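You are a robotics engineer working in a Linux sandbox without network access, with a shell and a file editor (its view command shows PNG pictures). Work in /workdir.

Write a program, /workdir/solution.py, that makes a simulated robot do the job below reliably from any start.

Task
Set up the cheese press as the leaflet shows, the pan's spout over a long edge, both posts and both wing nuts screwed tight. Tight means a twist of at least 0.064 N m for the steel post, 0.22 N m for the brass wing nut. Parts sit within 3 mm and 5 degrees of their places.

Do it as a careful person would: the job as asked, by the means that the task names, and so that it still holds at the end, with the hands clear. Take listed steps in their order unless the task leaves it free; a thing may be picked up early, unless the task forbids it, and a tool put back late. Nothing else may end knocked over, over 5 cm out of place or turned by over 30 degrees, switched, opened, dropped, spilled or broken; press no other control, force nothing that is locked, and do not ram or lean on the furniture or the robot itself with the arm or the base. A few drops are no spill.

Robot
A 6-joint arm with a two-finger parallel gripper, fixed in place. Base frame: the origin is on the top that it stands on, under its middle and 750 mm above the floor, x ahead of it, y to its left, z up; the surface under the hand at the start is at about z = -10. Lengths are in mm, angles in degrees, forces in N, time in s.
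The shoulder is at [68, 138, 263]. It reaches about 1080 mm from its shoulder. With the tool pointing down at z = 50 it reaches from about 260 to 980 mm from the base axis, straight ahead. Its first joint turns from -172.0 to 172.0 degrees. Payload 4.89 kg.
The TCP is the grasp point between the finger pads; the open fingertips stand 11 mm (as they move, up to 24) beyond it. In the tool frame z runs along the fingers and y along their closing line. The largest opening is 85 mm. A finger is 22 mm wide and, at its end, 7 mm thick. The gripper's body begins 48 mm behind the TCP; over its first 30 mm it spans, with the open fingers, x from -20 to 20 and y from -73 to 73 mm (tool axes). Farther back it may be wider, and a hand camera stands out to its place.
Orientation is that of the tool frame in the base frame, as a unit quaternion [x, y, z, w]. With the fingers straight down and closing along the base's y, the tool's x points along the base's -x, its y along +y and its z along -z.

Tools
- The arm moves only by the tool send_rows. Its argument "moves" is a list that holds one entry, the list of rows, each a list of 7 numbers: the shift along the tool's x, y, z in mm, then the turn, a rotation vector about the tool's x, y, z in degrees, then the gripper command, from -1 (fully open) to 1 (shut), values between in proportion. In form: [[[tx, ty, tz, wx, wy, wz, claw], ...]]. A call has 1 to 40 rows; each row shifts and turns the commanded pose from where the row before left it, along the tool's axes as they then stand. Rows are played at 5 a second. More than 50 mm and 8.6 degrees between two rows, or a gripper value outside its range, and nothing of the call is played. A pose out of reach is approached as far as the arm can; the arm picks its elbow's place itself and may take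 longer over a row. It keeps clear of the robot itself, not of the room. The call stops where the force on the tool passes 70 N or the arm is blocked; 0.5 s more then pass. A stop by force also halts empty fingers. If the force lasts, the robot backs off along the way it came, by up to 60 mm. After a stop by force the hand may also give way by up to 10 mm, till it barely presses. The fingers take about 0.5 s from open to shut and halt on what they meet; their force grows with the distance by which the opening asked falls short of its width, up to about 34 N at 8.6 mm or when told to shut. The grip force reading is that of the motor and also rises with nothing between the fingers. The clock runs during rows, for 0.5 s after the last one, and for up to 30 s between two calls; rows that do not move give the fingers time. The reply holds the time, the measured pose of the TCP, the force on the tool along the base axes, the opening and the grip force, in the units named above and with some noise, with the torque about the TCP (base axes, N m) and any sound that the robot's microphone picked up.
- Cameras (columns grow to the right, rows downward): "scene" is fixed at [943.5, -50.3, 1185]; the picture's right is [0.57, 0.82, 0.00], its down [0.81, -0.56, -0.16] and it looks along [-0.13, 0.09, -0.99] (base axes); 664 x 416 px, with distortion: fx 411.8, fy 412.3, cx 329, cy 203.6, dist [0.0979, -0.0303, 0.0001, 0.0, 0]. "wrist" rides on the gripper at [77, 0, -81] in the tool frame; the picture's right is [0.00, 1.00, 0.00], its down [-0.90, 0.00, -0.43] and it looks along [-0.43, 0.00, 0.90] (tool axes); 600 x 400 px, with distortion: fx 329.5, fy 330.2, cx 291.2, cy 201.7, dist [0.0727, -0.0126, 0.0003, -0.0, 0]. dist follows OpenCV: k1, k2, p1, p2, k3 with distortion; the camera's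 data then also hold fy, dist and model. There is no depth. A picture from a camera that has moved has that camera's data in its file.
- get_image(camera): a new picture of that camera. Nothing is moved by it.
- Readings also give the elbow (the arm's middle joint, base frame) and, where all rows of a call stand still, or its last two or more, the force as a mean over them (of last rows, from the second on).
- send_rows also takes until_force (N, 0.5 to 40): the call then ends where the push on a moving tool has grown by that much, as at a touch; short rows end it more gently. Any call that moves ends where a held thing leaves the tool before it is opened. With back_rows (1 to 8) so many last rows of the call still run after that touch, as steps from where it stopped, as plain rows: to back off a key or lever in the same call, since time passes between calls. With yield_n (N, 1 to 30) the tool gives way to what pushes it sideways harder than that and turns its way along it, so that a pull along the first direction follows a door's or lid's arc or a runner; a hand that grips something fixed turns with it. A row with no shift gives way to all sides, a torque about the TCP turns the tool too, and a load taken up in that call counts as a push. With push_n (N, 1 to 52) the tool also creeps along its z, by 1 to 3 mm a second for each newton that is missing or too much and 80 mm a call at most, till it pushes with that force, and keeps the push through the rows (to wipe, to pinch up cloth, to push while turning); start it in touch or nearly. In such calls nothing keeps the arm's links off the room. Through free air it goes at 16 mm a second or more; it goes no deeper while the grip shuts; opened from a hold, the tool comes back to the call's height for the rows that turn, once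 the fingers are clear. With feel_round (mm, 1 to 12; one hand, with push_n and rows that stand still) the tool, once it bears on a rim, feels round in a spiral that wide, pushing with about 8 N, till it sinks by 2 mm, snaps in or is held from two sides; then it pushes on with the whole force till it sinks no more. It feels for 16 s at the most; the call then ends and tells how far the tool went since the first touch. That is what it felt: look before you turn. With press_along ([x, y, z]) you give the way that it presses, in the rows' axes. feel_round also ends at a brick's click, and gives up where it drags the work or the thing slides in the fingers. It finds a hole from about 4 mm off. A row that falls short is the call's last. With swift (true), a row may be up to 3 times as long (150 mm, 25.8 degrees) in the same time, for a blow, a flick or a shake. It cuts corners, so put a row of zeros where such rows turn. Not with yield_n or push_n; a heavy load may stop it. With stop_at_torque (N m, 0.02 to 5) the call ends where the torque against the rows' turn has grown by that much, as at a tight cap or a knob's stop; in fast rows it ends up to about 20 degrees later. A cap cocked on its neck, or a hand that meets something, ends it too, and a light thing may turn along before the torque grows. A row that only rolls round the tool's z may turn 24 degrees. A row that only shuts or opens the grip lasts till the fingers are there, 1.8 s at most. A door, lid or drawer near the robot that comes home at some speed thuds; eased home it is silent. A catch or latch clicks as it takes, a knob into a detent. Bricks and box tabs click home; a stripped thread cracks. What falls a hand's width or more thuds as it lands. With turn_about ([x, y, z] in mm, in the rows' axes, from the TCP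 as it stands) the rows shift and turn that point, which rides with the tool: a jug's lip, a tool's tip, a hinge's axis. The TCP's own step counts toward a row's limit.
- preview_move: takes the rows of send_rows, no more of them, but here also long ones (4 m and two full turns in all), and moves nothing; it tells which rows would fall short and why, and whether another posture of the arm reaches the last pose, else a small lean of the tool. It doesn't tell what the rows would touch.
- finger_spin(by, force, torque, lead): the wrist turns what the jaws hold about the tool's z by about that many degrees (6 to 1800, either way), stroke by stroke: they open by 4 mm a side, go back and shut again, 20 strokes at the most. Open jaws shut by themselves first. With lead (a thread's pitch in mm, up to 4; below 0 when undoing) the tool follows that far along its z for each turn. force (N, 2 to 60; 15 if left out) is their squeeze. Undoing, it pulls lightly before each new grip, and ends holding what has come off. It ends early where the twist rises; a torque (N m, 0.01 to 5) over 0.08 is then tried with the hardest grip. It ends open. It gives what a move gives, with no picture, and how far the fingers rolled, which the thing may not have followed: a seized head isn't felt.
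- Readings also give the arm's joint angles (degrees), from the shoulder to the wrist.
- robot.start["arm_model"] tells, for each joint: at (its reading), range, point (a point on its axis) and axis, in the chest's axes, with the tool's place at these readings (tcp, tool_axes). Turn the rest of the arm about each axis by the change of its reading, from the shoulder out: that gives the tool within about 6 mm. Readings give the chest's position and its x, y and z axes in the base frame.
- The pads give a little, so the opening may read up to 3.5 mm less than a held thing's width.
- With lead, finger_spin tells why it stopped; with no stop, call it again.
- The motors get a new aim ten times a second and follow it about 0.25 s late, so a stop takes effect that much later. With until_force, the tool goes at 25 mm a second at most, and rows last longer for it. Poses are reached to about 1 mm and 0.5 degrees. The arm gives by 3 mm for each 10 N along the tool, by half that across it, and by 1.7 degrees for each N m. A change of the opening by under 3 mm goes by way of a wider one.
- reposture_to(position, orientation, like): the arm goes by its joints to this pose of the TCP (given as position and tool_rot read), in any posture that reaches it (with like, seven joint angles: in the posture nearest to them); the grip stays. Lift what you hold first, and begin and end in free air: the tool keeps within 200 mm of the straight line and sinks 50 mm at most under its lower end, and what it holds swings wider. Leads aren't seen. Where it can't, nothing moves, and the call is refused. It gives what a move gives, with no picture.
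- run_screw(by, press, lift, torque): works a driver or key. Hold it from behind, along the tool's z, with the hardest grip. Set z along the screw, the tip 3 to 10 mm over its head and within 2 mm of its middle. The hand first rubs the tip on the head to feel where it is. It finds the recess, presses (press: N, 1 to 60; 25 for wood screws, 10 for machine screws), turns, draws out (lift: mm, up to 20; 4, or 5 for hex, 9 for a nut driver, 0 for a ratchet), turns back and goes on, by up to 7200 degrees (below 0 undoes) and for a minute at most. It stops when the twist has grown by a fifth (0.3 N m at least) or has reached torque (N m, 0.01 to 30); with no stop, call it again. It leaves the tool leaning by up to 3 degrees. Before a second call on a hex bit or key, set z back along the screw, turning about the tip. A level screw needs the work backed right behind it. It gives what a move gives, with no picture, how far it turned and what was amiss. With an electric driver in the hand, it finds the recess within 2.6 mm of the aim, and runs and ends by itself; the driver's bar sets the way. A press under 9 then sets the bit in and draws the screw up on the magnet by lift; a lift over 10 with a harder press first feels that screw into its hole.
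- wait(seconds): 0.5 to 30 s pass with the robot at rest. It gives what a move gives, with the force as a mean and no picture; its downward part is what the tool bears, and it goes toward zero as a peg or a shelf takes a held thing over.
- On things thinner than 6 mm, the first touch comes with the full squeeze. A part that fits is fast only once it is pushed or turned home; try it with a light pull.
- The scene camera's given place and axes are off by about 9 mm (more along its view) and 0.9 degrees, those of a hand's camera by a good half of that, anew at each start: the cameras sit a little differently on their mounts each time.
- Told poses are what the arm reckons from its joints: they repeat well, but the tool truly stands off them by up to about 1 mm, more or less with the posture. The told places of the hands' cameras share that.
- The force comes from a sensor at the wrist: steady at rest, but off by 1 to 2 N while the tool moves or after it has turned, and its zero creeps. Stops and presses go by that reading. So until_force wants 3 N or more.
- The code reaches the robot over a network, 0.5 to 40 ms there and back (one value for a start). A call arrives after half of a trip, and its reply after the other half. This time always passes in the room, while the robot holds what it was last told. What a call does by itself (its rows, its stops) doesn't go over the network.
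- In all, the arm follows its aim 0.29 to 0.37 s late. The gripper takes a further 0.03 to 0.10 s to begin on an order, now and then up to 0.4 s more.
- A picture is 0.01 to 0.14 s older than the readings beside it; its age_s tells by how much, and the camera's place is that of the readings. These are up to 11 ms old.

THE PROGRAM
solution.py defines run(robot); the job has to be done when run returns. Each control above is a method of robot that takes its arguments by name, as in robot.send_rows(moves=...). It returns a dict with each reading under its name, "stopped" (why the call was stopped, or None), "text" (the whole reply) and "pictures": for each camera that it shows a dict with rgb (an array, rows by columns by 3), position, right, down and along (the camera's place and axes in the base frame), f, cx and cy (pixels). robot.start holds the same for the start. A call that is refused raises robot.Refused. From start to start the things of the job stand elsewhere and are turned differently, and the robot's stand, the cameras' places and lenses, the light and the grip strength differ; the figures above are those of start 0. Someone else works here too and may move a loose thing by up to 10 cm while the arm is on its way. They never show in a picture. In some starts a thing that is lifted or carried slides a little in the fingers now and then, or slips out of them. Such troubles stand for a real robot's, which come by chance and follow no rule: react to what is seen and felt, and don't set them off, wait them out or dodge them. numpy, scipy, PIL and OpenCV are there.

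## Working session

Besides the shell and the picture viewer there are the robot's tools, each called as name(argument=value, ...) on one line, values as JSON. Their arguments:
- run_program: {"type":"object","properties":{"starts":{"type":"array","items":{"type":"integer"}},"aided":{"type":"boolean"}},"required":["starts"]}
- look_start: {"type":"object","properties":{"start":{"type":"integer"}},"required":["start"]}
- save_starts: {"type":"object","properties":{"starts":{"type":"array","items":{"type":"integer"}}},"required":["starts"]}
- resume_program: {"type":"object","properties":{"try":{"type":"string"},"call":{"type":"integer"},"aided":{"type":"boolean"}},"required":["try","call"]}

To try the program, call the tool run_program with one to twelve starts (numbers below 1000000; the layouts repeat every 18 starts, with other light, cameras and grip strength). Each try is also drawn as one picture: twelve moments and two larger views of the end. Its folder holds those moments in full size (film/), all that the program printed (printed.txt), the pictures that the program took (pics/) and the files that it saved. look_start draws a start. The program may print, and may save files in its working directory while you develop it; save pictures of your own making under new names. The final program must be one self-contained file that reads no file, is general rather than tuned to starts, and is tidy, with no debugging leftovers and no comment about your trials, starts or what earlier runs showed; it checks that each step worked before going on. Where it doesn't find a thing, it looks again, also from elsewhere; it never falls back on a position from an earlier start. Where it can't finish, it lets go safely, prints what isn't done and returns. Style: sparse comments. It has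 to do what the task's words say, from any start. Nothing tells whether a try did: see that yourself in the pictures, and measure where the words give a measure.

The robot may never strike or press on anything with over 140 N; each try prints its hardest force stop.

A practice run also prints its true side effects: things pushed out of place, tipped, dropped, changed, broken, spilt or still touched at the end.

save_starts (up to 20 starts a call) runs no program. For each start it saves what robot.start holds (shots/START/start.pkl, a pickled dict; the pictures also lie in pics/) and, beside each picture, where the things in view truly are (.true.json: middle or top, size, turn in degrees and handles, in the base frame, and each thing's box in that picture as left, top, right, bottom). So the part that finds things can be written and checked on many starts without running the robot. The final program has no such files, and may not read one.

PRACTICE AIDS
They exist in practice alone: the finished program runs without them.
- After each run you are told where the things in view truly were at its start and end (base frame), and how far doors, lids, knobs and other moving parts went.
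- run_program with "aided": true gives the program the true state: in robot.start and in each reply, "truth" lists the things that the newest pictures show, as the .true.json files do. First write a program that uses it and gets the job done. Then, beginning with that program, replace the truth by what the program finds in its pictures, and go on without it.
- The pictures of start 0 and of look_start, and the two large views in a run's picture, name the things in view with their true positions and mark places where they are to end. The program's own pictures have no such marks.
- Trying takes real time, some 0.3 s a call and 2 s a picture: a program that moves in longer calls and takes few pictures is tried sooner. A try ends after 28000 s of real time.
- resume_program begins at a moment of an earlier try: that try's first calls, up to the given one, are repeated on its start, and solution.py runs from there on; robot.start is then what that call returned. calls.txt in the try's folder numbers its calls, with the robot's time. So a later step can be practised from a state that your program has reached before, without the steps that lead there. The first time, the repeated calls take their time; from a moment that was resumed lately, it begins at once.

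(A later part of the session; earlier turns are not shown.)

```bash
                     for pose in search(views[-1], bed.shape, stances, bed.middle, 130, 8)]
            best = best_of([best] + [s for s in found if s.score > best.score + 0.15 and s.seen > 0.2])
        if best.score < 0.25:
            raise Trouble('the bed is not where it was')
        corners = bed.shape.bounds.corners
        if norm(apply(best.pose, corners) - apply(bed.pose, corners)).max() < 1.3:
            return False
        self.move_press(best.pose)
        return True

    def move_press(self, pose):
        change = pose @ inverse(self.bed.pose)
        for thing in self.things:
            if thing.fitted or thing is self.bed:
                thing.pose = change @ thing.pose

    def track_load(self, view):
        """Measures how the held part sits between the fingers."""
        shape, tool = self.load.shape, view.carrier
        pivot = tool @ shift(*apply(self.held, self.load.part.grip))
        local = inverse(pivot) @ tool @ self.held
        best = fit([view], shape, tool @ self.held, (), (0.1, 0.1, 0.1, 0.2, 0.2, 0.1), frame=pivot)
        slid = best_of(fit([view], shape, pivot @ shift(x, 0, z) @ turn(Y * tip) @ local, (),
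                           (3, 0.1, 3, 0.3, 2, 0.3), (10, 8, 6, 4, 3, 2, 2), pivot)
                       for x, z, tip in product((-6, 0, 6), (0, 6), (-7, 0, 7)))
        if slid.score > best.score + 0.1:
            best = slid
        self.load.pose, self.held = best.pose, inverse(tool) @ best.pose
E
cat > src/f_job.py <<'E'


# ---------------------------------------------------------------- the job

Grip = namedtuple('Grip', 'cost hold')
HOVER, NUT_SEAT, NUT_PITCH, POST_PITCH = 55.0, 166.0, 1.5, 1.25
POST_TWIST, NUT_TWIST = 0.12, 0.32


class Job(Bench):
    def __init__(self, robot):
        super().__init__(robot)
        self.fitted = {}
        self.studs = {side: np.array([side * POST_SPAN, 0.0]) for side in (-1, 1)}
        self.rib_heading = self.origin = self.leaflet_home = None
        self.tight = False

    # -- planning

    def seat(self, kind, side):
        left, right = self.studs[-1], self.studs[1]
        if side:
            spot = shift(*self.studs[side])
        elif kind in ('bar', 'yoke'):
            spot = shift(*(left + right) / 2) @ turn(Z * atan(*(right - left)[::-1]))
        elif kind in ('mold', 'follower', 'pusher'):
            below = self.fitted[list(PARTS)[list(PARTS).index(kind) - 1], 0]
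            spot = shift(*0.7 * apply(inverse(self.bed.pose), below.middle)[:2])
        else:
            spot = np.eye(4)
        return self.bed.pose @ spot @ shift(z=BED_TOP + PARTS[kind].seat)

    def strain(self, tools, cloud, gape=None):
        """How awkward the poses are for the arm; infinite if it cannot take them freely."""
        gap = 30.0
        for tool in tools:
            gap = min(gap, self.kinematics.clearance(tool, PALM, cloud, self.table + BOARD))
            if gape and gap > 8:
                gap = min(gap, self.kinematics.clearance(tool, finger_boxes(gape), cloud, self.table) + 6)
            if gap <= 8:
                return np.inf
        postures = [self.kinematics.posture(tool) for tool in tools]
        return max(0, 24 - gap) + max(0, 32 - min(p.bend for p in postures)) / 2 + abs(postures[0].roll) / 60

    def best_spin(self, kind, side, held, cloud):
        """The turn about its axis in which a held part goes in most easily, and the strain of that."""
        part, options = PARTS[kind], []
        for spin in (0, 180) if kind in ('pan', 'bar', 'yoke') else range(0, 360, 30):
            tool = self.seat(kind, side) @ turn(Z * spin) @ inverse(held)
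            strain = self.strain([tool, nudged(tool, Z * (part.mouth - part.seat + 25))], cloud)
            options.append((strain + 4 * abs(tool[:3, 0] @ self.bed.pose[:3, 0]), spin))
        return min(options)

    def grips(self, thing, cloud):
        """The best way to take the part for each lean of the hand, as tool poses in the part's frame."""
        part, found = thing.part, []
        raised = thing.pose[2, 3] - self.table > BOARD + 4
        low = part.low if raised else max(part.low, 1.0)
        spins = range(0, 360, part.period or 15)
        if thing.kind == 'washer' and raised:
            spins = [self.rib_heading - heading(thing.pose) + a + b for a in (0, 180) for b in (-22, -11, 0, 11, 22)]
        for pitch in range(-42, 43, 7):
            drop, slope = part.grip[2] - low, abs(sin(pitch))
            inset = min(11, 0.5 * drop / (slope + 1e-9))
            contact = np.array([-np.sign(pitch) * (11 - inset), 0, fingertip(part.width) - (drop - inset * slope) / cos(pitch)])
            options = []
            for spin, flip in product(spins, (0, 180) if part.grip[1] else (0,)):
                hold = turn(Z * spin) @ shift(*part.grip) @ downward(flip, pitch) @ shift(*-contact)
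                tool = thing.pose @ hold
                strain = self.strain([tool, tool @ shift(z=-HOVER), nudged(tool, Z * 30)], cloud, part.gape)
                options.append(Grip(strain + abs(pitch) / 3, hold))
            found.append(min(options, key=lambda grip: grip.cost))
        return [grip for grip in found if grip.cost < np.inf]

    def choose(self, kind, side):
        options = []
        for thing in self.loose(kind):
            cloud = self.cloud(thing)
            options += [(grip.cost + self.best_spin(kind, side, inverse(grip.hold), cloud)[0], thing, grip.hold)
                        for grip in self.grips(thing, cloud)]
        cost, thing, hold = min(options, key=lambda option: option[0], default=(np.inf, None, None))
        if cost == np.inf:
            raise Trouble('there is no way to grip it')
        return thing, hold

    # -- the leaflet's stand

    def free_place_for_leaflet(self):
        """The nearest place at which the stand leaves the arm room to reach every part."""
        def beads(links):
            return np.array([[*(p + t * (q - p)), r] for p, q, r in links for t in np.linspace(0, 1, 14)])
        choices = [[self.kinematics.posture(t.pose @ grip.hold) for grip in grips if grip.cost < min(g.cost for g in grips) + 8]
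                   for t in self.things if t.part for grips in [self.grips(t, self.cloud(t, self.leaflet))] if grips]
        azimuths = [postures[0].azimuth for postures in choices]
        reaches = [[beads(posture.links) for posture in postures] for postures in choices]
        reaches += [[beads([self.kinematics.shoulder(a) for a in np.arange(min(azimuths) - 15, max(azimuths) + 5, 3)])]]
        options = []
        for x, y, yaw in product(range(-40, 41, 10), range(-40, 41, 10), range(-24, 25, 4)):
            if np.hypot(x, y) < 43:
                pose = nudged(self.leaflet.pose, [x, y, 0], Z * yaw)
                card, back = self.leaflet.shape.solids[0], inverse(pose)
                gap = min(max((card.distance(apply(back, b[:, :3])) - b[:, 3]).min() for b in ways) for ways in reaches)
                bother = np.hypot(x, y) / 10 + abs(yaw) / 5 + 9 * any((x, y, yaw))
                options.append((max(0, 30 - gap) + bother, pose))
        return min(options, key=lambda option: option[0])[1]

    def move_leaflet(self, goal):
        arm, leaflet = self.arm, self.leaflet
        arm.grip(85)
        views = [self.look(apply(leaflet.pose, [0, 0, 150]), 480, [heading(leaflet.pose) + yaw], 10) for yaw in (30, 90)]
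        found = self.slabs(views[-1], 'leaflet', heading(leaflet.pose) + np.arange(-30, 31, 3), leaflet.middle, 120)
        best = best_of(fit(views, leaflet.shape, nudged(pose, Z * (self.table - pose[2, 3])), spread=(9, 9, 0, 0, 0, 3))
                       for pose in [leaflet.pose] + [s.pose for s in found[:3]])
        if best.score < 0.45:
            raise Trouble('the leaflet is not where it was')
        leaflet.pose = best.pose
        holds = [CARD @ shift(y=306 + fingertip(3) - 30) @ turn(X * 90) @ turn(Z * flip) for flip in (0, 180)]
        hold = min(holds, key=lambda h: self.strain([leaflet.pose @ h, goal @ h], self.cloud(leaflet)))
        arm.grip(50)
        self.go(leaflet.pose @ hold @ shift(z=-HOVER))
        try:
            if arm.probe(leaflet.pose @ hold, 6, 5):
                raise Trouble('the fingers met the leaflet')
            if not arm.take(3):
                raise Trouble('the fingers missed the leaflet')
            arm.follow([nudged(arm.tool, Z * 9), nudged(goal @ hold, Z * 9)], 5, 2.5)
            leaflet.pose = goal
            arm.probe(goal @ hold, 5)
        finally:
            arm.grip(50)
            arm.follow([arm.tool @ shift(z=-HOVER)], 15)

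    def make_room(self):
        goal = self.free_place_for_leaflet()
        if not np.allclose(goal, self.leaflet.pose):
            self.leaflet_home = self.leaflet.pose
            self.retry('moving the leaflet aside', lambda: self.move_leaflet(goal), 3)

    # -- taking and fitting a part

    def pick(self, kind, side):
        arm, part = self.arm, PARTS[kind]
        thing, hold = self.choose(kind, side)
        self.origin = thing.pose
        arm.grip(part.gape)
        yaw = self.kinematics.unwound(thing.pose @ hold)[5]
        views = [self.look(thing.middle, 170 + 1.3 * thing.shape.radius, [yaw - 90, yaw + 90], -5)]
        self.pinpoint(thing, views)
        self.go(thing.pose @ hold @ shift(z=-HOVER))
        self.pinpoint(thing, views + [arm.wrist_view()])
        self.origin, tool = thing.pose, thing.pose @ hold
        if arm.probe(tool @ shift(z=-6), 7, 5) or (arm.probe(tool, 7, 3) and apart(arm.tool, tool) > 2):
            raise Trouble('the fingers met something')
        off = (inverse(arm.tool) @ tool)[:3, 3]
        if not arm.take(part.width):
            raise Trouble('the fingers did not close on it')
        self.load, self.held = thing, shift(off[0], 0, off[2]) @ inverse(hold)
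        arm.follow([nudged(arm.tool, Z * 30)], 8)

    def lower(self, seat, height, force, step):
        """Lowers the load toward a height over its seat; tells how high over the seat it ends."""
        tool = seat @ inverse(self.held)
        self.arm.probe(nudged(tool, Z * height), force, step)
        return self.arm.tool[2, 3] - tool[2, 3]

    def enter(self, seat):
        """From just over its mouth, brings the load down to the seat; tells whether it got there."""
        arm, kind, part = self.arm, self.load.kind, self.load.part
        depth = part.mouth - part.seat
        # A push on one end would tip the bars, so springs and washers are let go just short of them.
        end = max(1.0, 1.5 - part.low) if kind in ('spring', 'washer') else -1.5
        left = self.lower(seat, max(end, depth - 6), 3, 1)
        if left > depth - 3 and not any(part.grip[:2]):
            arm.feel_round(3.5)
            seat = nudged(seat, (arm.tool @ self.held - seat)[:3, 3] * [1, 1, 0])
            left = (arm.tool @ self.held - seat)[2, 3]
        for force in (4, 6, 9):
            if max(end, 0) + 1.5 < left <= depth - 3:
                left = self.lower(seat, end, force, 3 if left > 12 else 1)
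        return left < min(max(end, 0) + 4, depth - 3)

    def place(self, side):
        arm, kind, part = self.arm, self.load.kind, self.load.part
        spin = turn(Z * self.best_spin(kind, side, self.held, self.cloud())[1])

        def over(seat, gap):
            return nudged(seat @ inverse(self.held), Z * (part.mouth - part.seat + gap))

        def sight():
            view = arm.wrist_view()
            self.track_load(view)
            return self.track_bed([view])
        for _ in range(3):
            self.go(over(self.seat(kind, side) @ spin, 25))
            if not sight():
                break
        for x, y in (0, 0), (0, 0), (1.2, 0), (-1.2, 0), (0, 1.2), (0, -1.2), (2.4, 0), (-2.4, 0):
            seat = self.seat(kind, side) @ shift(x, y) @ spin
            if not arm.probe(over(seat, 6), 5, 5):
                arm.settle(over(seat, 3))
                if self.enter(seat):
                    return
            arm.follow([over(seat, 12)], 6, hold=1)
            sight()
        raise Trouble('it would not go in')

    def release(self):
        thing = self.load
        thing.pose, self.load = upright(self.arm.tool @ self.held), None
        self.arm.grip(thing.part.width + 10)
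        return thing

    def withdraw(self):
        """Straight up, until the fingers are above what stands between them."""
        tool = self.arm.tool
        near = [p[2] for p in self.cloud() if abs(p[0] - tool[0, 3]) < 40 and abs(p[1] - tool[1, 3]) < 40]
        rise = max(near, default=self.table + 30) + 50 - tool[2, 3]
        if rise > 1:
            self.arm.follow([self.arm.raised(tool, tool[2, 3] + rise, 0)], 15)

    def inspect(self, thing, side):
        """Checks in pictures from two sides that the part sits in its place."""
        kind, across = thing.kind, heading(self.bed.pose) - 90
        self.arm.grip(85)
        views = [self.look(thing.middle, 190 + 1.2 * thing.shape.radius, [across + yaw], -5) for yaw in (-40, 40)]
        self.track_bed(views)
        seat = self.seat(kind, side) @ shift(z=-5 * (kind == 'post'))
        start = shift(*seat[:3, 3]) @ turn(Z * heading(thing.pose))
        seen = fit(views, thing.shape, start, self.neighbours(thing), (2, 2, 2, 0, 0, 3 * bool(thing.part.period)))
        askew = abs(wrap(heading(seen.pose) - heading(seat), 180)) if kind in ('pan', 'bar', 'yoke') else 0
        if seen.score < 0.6 * thing.part.clear or apart(seen.pose, seat, 2) > 2.8 or askew > 4:
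            thing.pose = seen.pose
            raise Trouble('it does not sit in its place')
        thing.pose = nudged(seen.pose, Z * (seat[2, 3] - seen.pose[2, 3]))
        if kind == 'post':
            self.studs[side] = apply(inverse(self.bed.pose), thing.middle)[:2]

    def install(self, kind, side):
        if not self.loose(kind):
            self.arm.grip(85)
            self.hunt([self.origin[:3, 3] + step for step in (0 * X, 60 * X, -60 * X)], 380, thorough=True)
        if not self.loose(kind):
            self.survey(thorough=True)
        if not self.loose(kind):
            raise Trouble('it was not found')
        self.pick(kind, side)
        self.place(side)
        thing = self.release()
        if kind == 'post':
            self.screw_post(thing, side)
        self.withdraw()
        self.inspect(thing, side)
        thing.fitted, self.fitted[kind, side] = True, thing

    # -- screwing

    def screw_post(self, post, side):
        arm = self.arm
        axis = apply(self.seat('post', side), Z * (post.part.low + fingertip(post.part.width)))
        tool = shift(*axis) @ downward(self.kinematics.unwound(arm.tool)[5])
        arm.follow([tool], 5, 3)
        arm.settle(tool)
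        for _ in range(5):
            stopped = arm.call('finger_spin', by=1800, force=20, torque=POST_TWIST, lead=POST_PITCH)['stopped'] or ''
            if 'nothing' in stopped or arm.tool[2, 3] < axis[2] - 9:
                break
            if stopped and arm.holds_twist(POST_TWIST, 20, 90):
                arm.grip(30)
                return
        raise Trouble('it did not screw tight')

    def screw_nut(self, side, angle=None):
        """Turns a wing nut on by the angle, or else until it is tight."""
        arm, nut = self.arm, self.fitted['nut', side]

        def on_hub(flip):
            axis = self.seat('nut', side)[:2, 3]
            return shift(*axis, nut.pose[2, 3] + 2.5 + fingertip(nut.part.width)) @ downward(heading(nut.pose) + flip)

        def wound_back():
            return min((on_hub(0), on_hub(180)), key=lambda tool: abs(self.kinematics.posture(tool).roll + 75))
        arm.grip(58)
        self.go(nudged(wound_back(), Z * 45))
        self.track_bed([arm.wrist_view()])
        arm.settle(nudged(wound_back(), Z * 40))
        if arm.probe(wound_back(), 7, 5):
            raise Trouble('the fingers met something')
        done = False
        while not done:
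            arm.settle(wound_back())
            rest = arm.twist()
            if not arm.take(nut.part.width):
                raise Trouble('the fingers did not close on the nut')
            height = nut.pose[2, 3] - self.table - BED_TOP - NUT_SEAT
            if height < -4:
                raise Trouble('the nut does not come tight')
            if angle is None:
                turned, done = arm.turn_until(NUT_TWIST, rest, 180, NUT_PITCH)
            else:
                turned = arm.roll(min(angle, 180), 22.5 if height > 2.5 else 6, NUT_PITCH, stop_at_torque=0.2)
                angle -= turned
                done = angle < 10 or bool(arm.reply['stopped'])
            nut.pose = nudged(nut.pose, -Z * NUT_PITCH * turned / 360, -Z * turned)
            arm.grip(58)
        self.withdraw()

    def tighten_nuts(self):
        """Both nuts are run down before either is tightened, so that the bars stay level."""
        for side in (-1, 1):
            height = self.fitted['nut', side].pose[2, 3] - self.table - BED_TOP - NUT_SEAT
            if height > 0.6:
                self.screw_nut(side, (height - 0.3) / NUT_PITCH * 360)
        for side in (1, -1, 1):
            self.screw_nut(side)
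        self.tight = True

    # -- the whole

    def put_back(self):
        arm = self.arm
        if norm(arm.tool[:2, 3] - self.bed.pose[:2, 3]) < 140:
            clear = self.table + BED_TOP + self.load.part.mouth + 25 - (arm.tool @ self.held)[2, 3]
            arm.follow([nudged(arm.tool, Z * max(clear, 0))], 8)
        self.go(nudged(self.origin @ inverse(self.held), Z * 30))
        self.lower(self.origin, -2, 4, 2)
        self.release()

    def let_go(self):
        """Leaves the hand empty and clear of things."""
        if self.load and self.arm.held_width:
            with suppress(Dropped):
                self.put_back()
        if self.load:
            self.things.remove(self.load)
            self.load = None
        self.arm.grip(min(85, max(self.arm.width, self.arm.opening + 10)))
        self.withdraw()

    def retry(self, name, step, tries):
        for _ in range(tries):
            try:
                return step()
            except Trouble as trouble:
                print(f'{name}: {trouble}')
                self.let_go()
        raise Trouble(f'{name} failed')

    def assemble(self):
        self.arm.follow([self.arm.raised(self.arm.tool, max(self.arm.tool[2, 3], 340), 0)], hold=1)
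        calibrate_roughly([self.arm.wrist_view()])
        self.measure_bed()
        self.survey()
        if self.missing():
            self.survey(thorough=True)
        if self.missing():
            raise Trouble('not found: ' + ', '.join(self.missing()))
        self.unexplored = 30.0
        if self.leaflet:
            self.make_room()
        for kind, part in PARTS.items():
            for side in part.sides:
                self.retry(f'fitting the {kind}', lambda: self.install(kind, side), 6)
        self.retry('tightening the nuts', self.tighten_nuts, 3)
        if self.leaflet_home is not None:
            self.retry('putting the leaflet back', lambda: self.move_leaflet(self.leaflet_home), 2)
        self.arm.grip(85)
        self.look(self.bed.middle, 480)

    def undone(self):
        parts = [kind for kind, part in PARTS.items() for side in part.sides if (kind, side) not in self.fitted]
        return parts + ['tightening the nuts'] * (not self.tight)


def run(robot):
    job = Job(robot)
    try:
        job.assemble()
    except (Trouble, robot.Refused) as trouble:
        print(f'Stopped: {trouble}')
        with suppress(Trouble, robot.Refused):
            job.let_go()
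    print('Not done: ' + ', '.join(job.undone()) if job.undone() else 'The press is set up and tight.')
E
python3 - <<'E'
s=open('src/a_shapes.py').read()
s=s.replace("from itertools import product","from contextlib import suppress\nfrom functools import lru_cache\nfrom itertools import islice, product")
s=s.replace("def finger_boxes","@lru_cache\ndef finger_boxes")
open('src/a_shapes.py','w').write(s)
s=open('src/b_vision.py').read()
s=s.replace('''def paleness''','''def best_of(sightings):
    return max(sightings, key=lambda sighting: sighting.score)


def paleness''')
open('src/b_vision.py','w').write(s)
s=open('src/c_arm.py').read()
s=s.replace("links = [(0 * a, a + 20 * side, 60), (a, elbow + a, 50),","links = [(a, elbow + a, 50),")
s=s.replace("return Posture(azimuth, bend, roll, [(p + self.origin, q + self.origin, r) for p, q, r in links])","links = [(p + self.origin, q + self.origin, r) for p, q, r in links]\n        return Posture(azimuth, bend, roll, [self.shoulder(azimuth)] + links)")
s=s.replace('''    def posture(self''','''    def shoulder(self, azimuth):
        return self.origin, self.origin + (self.offsets[0] + 20) * np.array([-sin(azimuth), cos(azimuth), 0]), 60

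    def posture(self''')
open('src/c_arm.py','w').write(s)
s=open('src/d_hand.py').read()
i=s.index('    def follow');j=s.index('    def wrist_view')
s=s[:i]+'''    def follow(self, waypoints, step=40.0, angle=8.0, hold=0):
        poses = []
        for a, b in zip([self.tool, *waypoints], waypoints):
            poses += self.kinematics.between(a, b, step, angle, ease=True)
        if self.play(poses, hold):
            raise Trouble(f"the arm was held up: {self.reply['stopped'] or 'out of reach'}")

    def settle(self, goal):
        winding = self.kinematics.unwound(self.tool)[5] - self.kinematics.unwound(goal)[5]
        if abs(winding) > 30 and lean(self.tool) < 1:
            self.roll(winding, 23)
        for _ in range(3):
            if apart(self.tool, goal, 2) < 0.25 and apart(self.tool, goal) < 0.8 and norm(rotation_between(self.tool, goal)) < 0.3:
                return
            self.play(self.kinematics.between(self.tool, goal, 10, 6), hold=1)

    def probe(self, goal, force, step=1.0):
        """Moves toward the goal until the tool meets something; tells whether it did."""
        return self.play(self.kinematics.between(self.tool, goal, step, 3), until_force=force)

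    def feel_round(self, radius):
        self.play([], 2, push_n=8, feel_round=radius, press_along=[*map(float, -self.tool[2, :3])])

    def grip(self, width):
        self.held_width = None
        if width != self.width or abs(self.opening - width) > 3:
            self.width = width
            self.play([], 1)

    def take(self, width):
        """Shuts the fingers; tells whether they hold something of about that width."""
        self.grip(0)
        if abs(self.opening - width) < min(3, 0.6 * width):
            self.held_width = width
        return bool(self.held_width)

    def twist(self):
        """The torque that resists a clockwise turn."""
        return np.mean([self.call('wait', seconds=0.5)['torque'][2] for _ in range(2)])

    def roll(self, angle, step, lead=0.0, **options):
        """Turns about the tool's axis, within the last joint's range; tells how far."""
        before = self.reply['joint angles'][-1]
        angle = np.clip(before + angle, -ROLL_RANGE, ROLL_RANGE) - before
        parts = np.linspace(0, angle, int(abs(angle) / step) + 2)[1:]
        self.play([self.tool @ shift(z=lead * part / 360) @ turn(Z * part) for part in parts], **options)
        return self.reply['joint angles'][-1] - before

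    def turn_until(self, torque, rest, limit, lead=0.0):
        """Screws what is held until it resists with the torque; tells how far it turned and whether it does."""
        turned = self.roll(limit, 3, lead, stop_at_torque=0.6 * torque)
        for _ in range(40):
            short = torque - (self.twist() - rest)
            if short <= 0 or turned > limit - 2 or self.reply['joint angles'][-1] > ROLL_RANGE - 2:
                return turned, short <= 0
            turned += self.roll(0.4 + 4 * short, 1, lead)
        return turned, False

    def holds_twist(self, torque, gape, room):
        """Tells whether the round thing between the fingers withstands the torque."""
        self.grip(gape)
        if self.reply['joint angles'][-1] > ROLL_RANGE - room:
            self.roll(-room, 23)
        rest = self.twist()
        self.grip(0)
        return self.turn_until(torque, rest, room)[1]

'''+s[j:]
i=s.index('    @property\n    def force');j=s.index('    def call')
s=s[:i]+s[j:]
open('src/d_hand.py','w').write(s)
s=open('src/c_arm.py').read()
s=s.replace("> 171:","> ROLL_RANGE:").replace("'azimuth bend roll links')\n","'azimuth bend roll links')\nROLL_RANGE = 170.0\n")
open('src/c_arm.py','w').write(s)
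E
cat > dev/full.py <<'E'


def run(robot):
    import traceback
    robot = Logged(robot)
    job = Job(robot)
    robot.job = job
    job.dev_state = lambda: dict(things=[(t.kind, t.pose.copy(), t.fitted) for t in job.things], mount=job.arm.camera.mount.copy(), table=job.table,
                                 held=job.held, load=job.load.kind if job.load else None)
    g = globals()
    t0 = time.process_time()

    def true_of(kind, pose):
        c = []
        for t in robot.truth:
            if NAMES.get(t['name']) == kind:
                P = shift(*t['centre'][:2], t['foot_top_z'][0]) @ turn(Z * t['yaw'])
                c.append((P @ shift(0, 11.5 * (kind == 'pan')), t['tilt']))
        if not c:
            return ''
        P, tl = min(c, key=lambda a: apart(a[0], pose))
        return f'ERR {pose[:3, 3] - P[:3, 3]} yaw {wrap(heading(pose) - heading(P), 180):.1f} tilt {tl}'

    last = {}

    def spy(name):
        f = g[name]
        def wrapped(*a, **k):
            r = f(*a, **k)
            last.setdefault(name, []).append(r)
            return r
        g[name] = wrapped
    spy('fit'); spy('best_of')

    def hook(name, after):
        f = getattr(job, name)
        def wrapped(*a, **k):
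            last.clear()
            before = dict(held=job.held, bed=job.bed.pose if job.bed else None, things=list(job.things))
            r = None
            try:
                r = f(*a, **k)
                return r
            finally:
                try:
                    robot.say('  ##', name, after(r, before, *a), f'cpu {time.process_time() - t0:.0f}')
                except Exception as e:
                    robot.say('  ##', name, 'hook failed', repr(e))
        setattr(job, name, wrapped)
    sc = lambda s: f'{s.score:.2f}/{s.seen:.2f}'
    hook('pinpoint', lambda r, b, t, v: f"{t.kind} {sc(last['best_of'][0])} dz {last['best_of'][0].pose[2, 3] - t.pose[2, 3]:.1f} {t.pose[:3, 3]} {true_of(t.kind, t.pose)}")
    hook('scan', lambda r, b, *a: [f'{t.kind} {t.pose[:3, 3]} {true_of(t.kind, t.pose)[:24]}' for t in job.things if t not in b['things']])
    hook('slabs', lambda r, b, v, k, *a: f"{k} {[sc(s) for s in r[:3]]} {r[0].pose[:3, 3]} {heading(r[0].pose):.1f} {true_of(k, r[0].pose)}")
    hook('measure_bed', lambda r, b: f"{job.bed.pose[:3, 3]} {true_of('bed', job.bed.pose)} mount {(inverse(MOUNT) @ job.arm.camera.mount)[:3, 3]}")
    hook('track_bed', lambda r, b, v: f"{r} {sc(last['fit'][0])} d {(last['fit'][0].pose - b['bed'])[:2, 3]} {heading(last['fit'][0].pose) - heading(b['bed']):.2f} {true_of('bed', job.bed.pose)}")
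    hook('track_load', lambda r, b, v: f"{job.load.kind} {sc(last['fit'][0])} slid {sc(last['best_of'][-1])} d {(job.held - b['held'])[:3, 3]} {rotation_between(inverse(job.held), inverse(b['held']))} {true_of(job.load.kind, job.load.pose)}")
    hook('inspect', lambda r, b, t, s: f"{t.kind} {sc(last['fit'][-1])} off {(last['fit'][-1].pose - job.bed.pose @ shift(s * 95, 0, 25 + t.part.seat))[:3, 3]} {true_of(t.kind, t.pose)}")
    hook('choose', lambda r, b, k, s: f"{k} {s} at {r[0].pose[:3, 3]} lean {lean(r[0].pose @ r[1]):.0f} {np.array(job.kinematics.posture(r[0].pose @ r[1])[:3])}")
    hook('enter', lambda r, b, seat: f"{r} {(job.arm.tool @ job.held - seat)[:3, 3]}")
    hook('free_place_for_leaflet', lambda r, b: f"{(r - job.leaflet.pose)[:2, 3]} {heading(r) - heading(job.leaflet.pose):.0f}")
    import builtins
    g['print'] = lambda *a, **k: builtins.print(*a, **k) if 'file' in k else (builtins.print(f'[{robot.n}]', *a), robot.say('  !!', *a))
    try:
        job.assemble()
    except (Trouble, robot.Refused) as trouble:
        print(f'Stopped: {trouble}')
    except Exception:
        print(traceback.format_exc()[-900:])
    print('Not done: ' + ', '.join(job.undone()) if job.undone() else 'done', f'cpu {time.process_time() - t0:.0f}')
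E
./build.sh log full; cat > t.py <<'E'
from off import *
import json
LEAF={6:(365,28,93),10:(384,-143,104),11:(311,305,30),12:(363,321,51)}
class R: pass
for s in map(int,sys.argv[1:]):
    r=R(); r.start=pickle.load(open(f'shots/{s}/start.pkl','rb'))
    T=truth(json.load(open(f'shots/{s}/pics/000_scene.true.json'))['things'])
    j=Job(r); j.things=[Thing(k,P) for k,P in T]; j.bed=j.loose('bed')[0]; j.table=j.bed.pose[2,3]
    if s in LEAF: j.things.append(Thing('leaflet',shift(*LEAF[s][:2],j.table)@turn(Z*LEAF[s][2])))
    j.leaflet=j.loose('leaflet')[0]; j.rib_heading=heading(j.loose('bar')[0].pose)
    t=time.time();g=j.free_place_for_leaflet();print(s,'leaflet',(g-j.leaflet.pose)[:2,3],round(heading(g)-heading(j.leaflet.pose)),round(time.time()-t),end=' ');j.leaflet.pose=g
    for k,p in PARTS.items():
        for side in p.sides:
            try: th,h=j.choose(k,side)
            except Trouble: print(k,'FAIL',end=' ');continue
            tool=th.pose@h; po=j.kinematics.posture(tool); gap=j.kinematics.clearance(tool,PALM,j.cloud(th),j.table+8)
            c,sp=j.best_spin(k,side,inverse(h),j.cloud(th))
            if lean(tool)>1 or gap<24 or c>8: print('%s[l%d b%d r%d g%d c%d]'%(k,round(lean(tool)),po.bend,po.roll,gap,c),end=' ')
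            th.pose=j.seat(k,side)@turn(Z*sp);th.fitted=True;j.fitted[k,side]=th
    print(round(time.time()-t),flush=True)
E
export OMP_NUM_THREADS=1; (python3 t.py 0 1 2 & python3 t.py 12 17 6; wait)
```

```text
12 leaflet [0. 0.] -20 13 post[l14 b32 r-11 g30 c1] bar[l14 b53 r137 g30 c4] spring[l42 b50 r-63 g30 c1] spring[l42 b53 r-49 g30 c0] washer[l28 b37 r-10 g21 c0] washer[l35 b32 r-12 g26 c1] nut[l7 b35 r-31 g30 c0] 30
0 leaflet [0. 0.] 0 14 bar[l14 b49 r-79 g30 c4] spring[l42 b96 r-126 g30 c2] spring[l42 b105 r-149 g27 c1] yoke[l0 b71 r-84 g23 c5] 35
17 leaflet [ 0. 10.] -24 13 post[l21 b43 r4 g30 c0] bar[l14 b52 r137 g30 c4] spring[l42 b50 r-63 g30 c1] spring[l42 b65 r-65 g18 c1] washer[l28 b33 r-33 g21 c0] washer[l35 b30 r-23 g26 c1] nut[l7 b34 r-31 g30 c0] 31
1 leaflet [ 0. 30.] -24 13 post[l21 b43 r4 g30 c0] bar[l14 b53 r137 g30 c4] spring[l42 b50 r-63 g30 c1] spring[l42 b53 r33 g29 c0] washer[l21 b26 r-10 g16 c1] washer[l35 b32 r-12 g25 c1] nut[l7 b34 r-31 g30 c0] 29
6 leaflet [0. 0.] 0 17 bar[l14 b49 r-79 g30 c5] spring[l35 b96 r54 g30 c6] spring[l35 b105 r31 g22 c5] yoke[l0 b71 r-84 g22 c5] 37
2 leaflet [0. 0.] 0 16 bar[l14 b49 r-79 g30 c5] spring[l35 b96 r54 g30 c6] spring[l35 b105 r31 g30 c5] yoke[l0 b71 r-84 g23 c5] 37
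```

```bash
cd /workdir; cat build.sh; wc -l src/*.py dev/*.py; cat src/a_shapes.py
```

```text
#!/bin/bash
# usage: build.sh [dev tail]
cd /workdir; cat src/*.py > m.py; cp m.py solution.py; for f in "$@"; do cat dev/$f.py >> solution.py; done; python3 -c "import solution"
  276 src/a_shapes.py
  253 src/b_vision.py
   86 src/c_arm.py
  159 src/d_hand.py
  234 src/e_bench.py
  382 src/f_job.py
   69 dev/full.py
   30 dev/gather.py
   48 dev/log.py
 1537 total
"""Assembles the cheese press: posts, pan, mold, follower, pusher, bar, springs, yoke, washers, nuts.

Lengths are in mm and angles in degrees. Poses are 4x4 matrices in the base frame; a part's own
frame has its origin in the middle of its underside.
"""
from collections import namedtuple
from contextlib import suppress
from functools import lru_cache
from itertools import islice, product

import cv2
import numpy as np
from scipy.spatial.transform import Rotation

X, Y, Z = np.eye(3)
BOARD, BED_TOP, POST_SPAN, POST_LENGTH = 8.0, 25.0, 95.0, 185.0


class Trouble(Exception):
    """A step did not work out."""


# ---------------------------------------------------------------- geometry

def sin(angle):
    return np.sin(np.radians(angle))


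def cos(angle):
    return np.cos(np.radians(angle))


def atan(y, x):
    return np.degrees(np.arctan2(y, x))


def wrap(angle, period=360.0):
    return (angle + period / 2) % period - period / 2


def norm(v):
    return np.linalg.norm(v, axis=-1)


def unit(v):
    return v / (norm(v)[..., None] + 1e-12)


def shift(x=0.0, y=0.0, z=0.0):
    pose = np.eye(4)
    pose[:3, 3] = x, y, z
    return pose


def turn(vector):
    pose = np.eye(4)
    pose[:3, :3] = cv2.Rodrigues(np.radians(np.asarray(vector, float)))[0]
    return pose


def inverse(pose):
    return np.linalg.inv(pose)


def apply(pose, points):
    return np.asarray(points) @ pose[:3, :3].T + pose[:3, 3]


def nudged(pose, by, spin=(0, 0, 0)):
    """The pose shifted along, and turned on the spot about, the base axes."""
    out = turn(spin) @ pose
    out[:3, 3] = pose[:3, 3] + by
    return out


def rotation_between(a, b):
    return Rotation.from_matrix(a[:3, :3].T @ b[:3, :3]).as_rotvec(degrees=True)


def swing(a, b):
    """The shortest rotation vector that takes direction a to direction b."""
    axis = np.cross(a, b)
    return unit(axis) * atan(norm(axis), a @ b)


def heading(pose):
    return atan(pose[1, 0], pose[0, 0])


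def tilt(pose):
    return atan(norm(pose[:2, 2]), pose[2, 2])


def upright(pose):
    return shift(*pose[:3, 3]) @ turn(Z * heading(pose))


def lean(tool):
    return 180.0 - tilt(tool)


def apart(a, b, axes=3):
    return norm(a[:axes, 3] - b[:axes, 3])


def downward(yaw, pitch=0.0):
    """Tool orientation; a positive pitch swings the fingertips toward the camera's side."""
    return turn(Z * yaw) @ turn(Y * (180.0 + pitch))


def segment(a, b, step):
    count = int(np.clip(round(norm(b - a) / step), 1, 26))
    points = a + (np.arange(count)[:, None] + 0.5) / count * (b - a)
    return np.hstack([points, np.tile(unit(b - a), (count, 1))])


def slab(start, ray, low, high):
    ray = np.where(abs(ray) < 1e-9, 1e-9, ray)
    a, b = (low - start) / ray, (high - start) / ray
    return np.minimum(a, b), np.maximum(a, b)


class Tube:
    """An upright cylinder with an optional bore; with no height it is a mere circle."""

    def __init__(self, radius, bottom, top, bore=0.0, at=(0.0, 0.0)):
        self.radius, self.bottom, self.top, self.bore = radius, bottom, top, bore
        self.at = np.array([*at, 0.0])

    def ring(self, radius, z, step):
        angle = np.linspace(0, 360, max(12, int(2 * np.pi * radius / step)), endpoint=False)
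        out = np.column_stack([cos(angle), sin(angle), 0 * angle])
        return np.hstack([self.at + radius * out + Z * z, np.cross(Z, out)])

    def edges(self, step):
        return [self.ring(r, z, step) for r in (self.radius, self.bore) if r for z in {self.bottom, self.top}]

    def limbs(self, eye, step):
        toward = (eye - self.at) * [1, 1, 0]
        if self.top == self.bottom or norm(toward) <= self.radius * 1.01:
            return []
        near = self.radius / norm(toward)
        side = np.array([-toward[1], toward[0], 0]) / norm(toward) * np.sqrt(1 - near ** 2)
        feet = [self.at + self.radius * (near * unit(toward) + s * side) for s in (-1, 1)]
        return [segment(foot + Z * self.bottom, foot + Z * self.top, step) for foot in feet]

    def skin(self, step):
        levels = np.linspace(self.bottom, self.top, int((self.top - self.bottom) / step) + 2)
        rings = [(self.radius, z) for z in levels] + [(r, self.top) for r in np.arange(self.bore, self.radius, step)]
        return np.vstack([self.ring(r, z, step)[::1 if r > 8 else 2, :3] for r, z in rings])

    def crossed(self, start, ray):
        near, far = slab(start[:, 2], ray[:, 2], self.bottom, self.top)
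        p, d = start[:, :2] - self.at[:2], ray[:, :2]
        a, b, c = (d * d).sum(1) + 1e-12, (p * d).sum(1), (p * p).sum(1)

        def within(radius):
            root = np.sqrt(np.maximum(b * b - a * (c - radius ** 2), 0))
            return np.maximum(np.minimum(far, (root - b) / a).clip(0, 1) - np.maximum(near, (-root - b) / a).clip(0, 1), 0)
        return within(self.radius) - within(self.bore)


class Box:
    def __init__(self, xs, ys, zs, frame=np.eye(4)):
        self.low, self.high = np.sort(np.array([xs, ys, zs], float)).T
        self.frame, self.back = frame, inverse(frame)
        self.corners = apply(frame, list(product(*zip(self.low, self.high))))

    def edges(self, step):
        return [segment(self.corners[i], self.corners[i | bit], step)
                for i in range(8) for bit in (1, 2, 4) if not i & bit]

    def limbs(self, eye, step):
        return []

    def skin(self, step):
        ticks = [np.linspace(a, b, int((b - a) / (2.5 * step)) + 2) for a, b in zip(self.low, self.high)]
        return np.vstack([apply(self.frame, list(product(*ticks))), np.vstack(self.edges(step))[:, :3]])

    def crossed(self, start, ray):
        near, far = slab(apply(self.back, start), ray @ self.frame[:3, :3], self.low, self.high)
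        return np.maximum(far.min(1).clip(0, 1) - near.max(1).clip(0, 1), 0)

    def distance(self, points):
        local = apply(self.back, points)
        out = np.maximum(self.low - local, local - self.high)
        return norm(np.maximum(out, 0)) + np.minimum(out.max(-1), 0)


class Wire:
    def __init__(self, start, end):
        self.start, self.end = np.array(start, float), np.array(end, float)

    def edges(self, step):
        return [segment(self.start, self.end, step)]

    def limbs(self, eye, step):
        return []

    def crossed(self, start, ray):
        return np.zeros(len(start))


class Shape:
    """A union of solids. Edges are rows of a point and the edge's direction there."""

    def __init__(self, step, *solids):
        self.step, self.solids = step, solids
        self.edges = np.vstack([e for solid in solids for e in solid.edges(step)])
        self.bounds = Box(*zip(self.edges[:, :3].min(0), self.edges[:, :3].max(0)))
        self.height = self.bounds.high[2]
        self.middle = Z * self.height / 2
        self.radius = norm(self.edges[:, :3] - self.middle).max()
        self._skin = None

    @property
    def skin(self):
        if self._skin is None:
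            self._skin = np.vstack([solid.skin(max(8.0, 1.2 * self.step)) for solid in self.solids])
        return self._skin

    def hides(self, pose, points, eye, depth=0.6):
        back = inverse(pose)
        start = apply(back, points)
        ray = apply(back, eye) - start
        return sum(solid.crossed(start, ray) for solid in self.solids) * norm(ray) > depth

    def outline(self, pose, eye):
        """The edges seen from the eye, in the shape's frame."""
        eye = apply(inverse(pose), eye)
        edges = np.vstack([self.edges] + [e for solid in self.solids for e in solid.limbs(eye, self.step)])
        return edges[~self.hides(np.eye(4), edges[:, :3], eye)]


def bar_shape(width, height):
    holes = [Tube(5.8, z, z, at=(x, 0)) for x in (-POST_SPAN, POST_SPAN) for z in (0, height)]
    return Shape(1.6, Box((-115, 115), (-width / 2, width / 2), (0, height)), *holes)


def fingertip(opening):
    """How far the fingertips stand beyond the TCP."""
    return np.sqrt(57.15 ** 2 - (opening / 2 - 6) ** 2) - 33.15


@lru_cache
def finger_boxes(opening):
    half, tip = opening / 2, fingertip(opening)
    spans = [(11, 0, 7, 38, 0), (11, 5, 18, 72, 5), (14, 10, 36, 72, 38), (18, 25, max(50, 73 - half), 90, 52)]
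    return [Box((-x, x), (side * (half + a), side * min(half + b, 75)), (tip - c, tip - d))
            for x, a, b, c, d in spans for side in (-1, 1)]


PALM = [Box((-20, 20), (-55, 55), (-78, -48)), Box((-40, 40), (-55, 55), (-150, -78)),
        Box((40, 102), (-24, 24), (-125, -70))]
FINGERS = Shape(0.5, *[Wire(*np.array(ends) * [1, side, 1]) for side in (-1, 1) for ends in (
    [(11, 44.2, -25), (11, 44.2, 6)], [(11, 49.35, -25), (11, 49.35, 0)], [(-11, 42.75, -20), (-11, 42.75, 6)],
    [(-7, 42.6, 10.4), (7, 42.6, 10.4)], [(11, 44.6, -26.85), (11, 48.6, -26.85)], [(10.2, 43.6, 8.3), (10.2, 48, 8.3)])])
CARD = shift(0, -96.5, 0) @ turn(X * 60)
SHAPES = {
    'bed': Shape(5, Box((-125, 125), (-75, 75), (0, BED_TOP - 1.5)),
                 *[Tube(4, BED_TOP, 38, at=(x, 0)) for x in (-POST_SPAN, POST_SPAN)],
                 *[Tube(2.5, BED_TOP, 33, at=at) for at in product((-34.5, 34.5), (-60, 60))]),
    'post': Shape(2.5, Tube(10, 0, 35), Tube(4.8, 35, POST_LENGTH)),
    'pan': Shape(5, Tube(65, 0, 20, bore=61.3), Tube(60.5, 0, 4),
                 *[Tube(2.2, 4, 10, at=at) for at in product((-38, 38), (-38, 38))],
                 *[Box((s * 8.5, s * 11), (-88, -64), (1, 13)) for s in (-1, 1)]),
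    'mold': Shape(5, Tube(50, 0, 70, bore=47), Tube(47, 0, 42)),
    'follower': Shape(4, Tube(46, 0, 10), Tube(13, 10, 34)),
    'pusher': Shape(3, Tube(24, 0, 45)),
    'bar': bar_shape(36, 16),
    'spring': Shape(1.8, Tube(9.8, 0.5, 31, bore=6.8)),
    'yoke': bar_shape(30, 12),
    'washer': Shape(1.5, Tube(13, 0, 5, bore=5.35)),
    'nut': Shape(1.5, Tube(9.5, 0, 12, bore=5), *[Box((s * 10, s * 21.5), (-2, 2), (12, 21)) for s in (-1, 1)]),
    'leaflet': Shape(10, Box((-210, 210), (0, 306), (-1.5, 1.5), CARD)),
}
```

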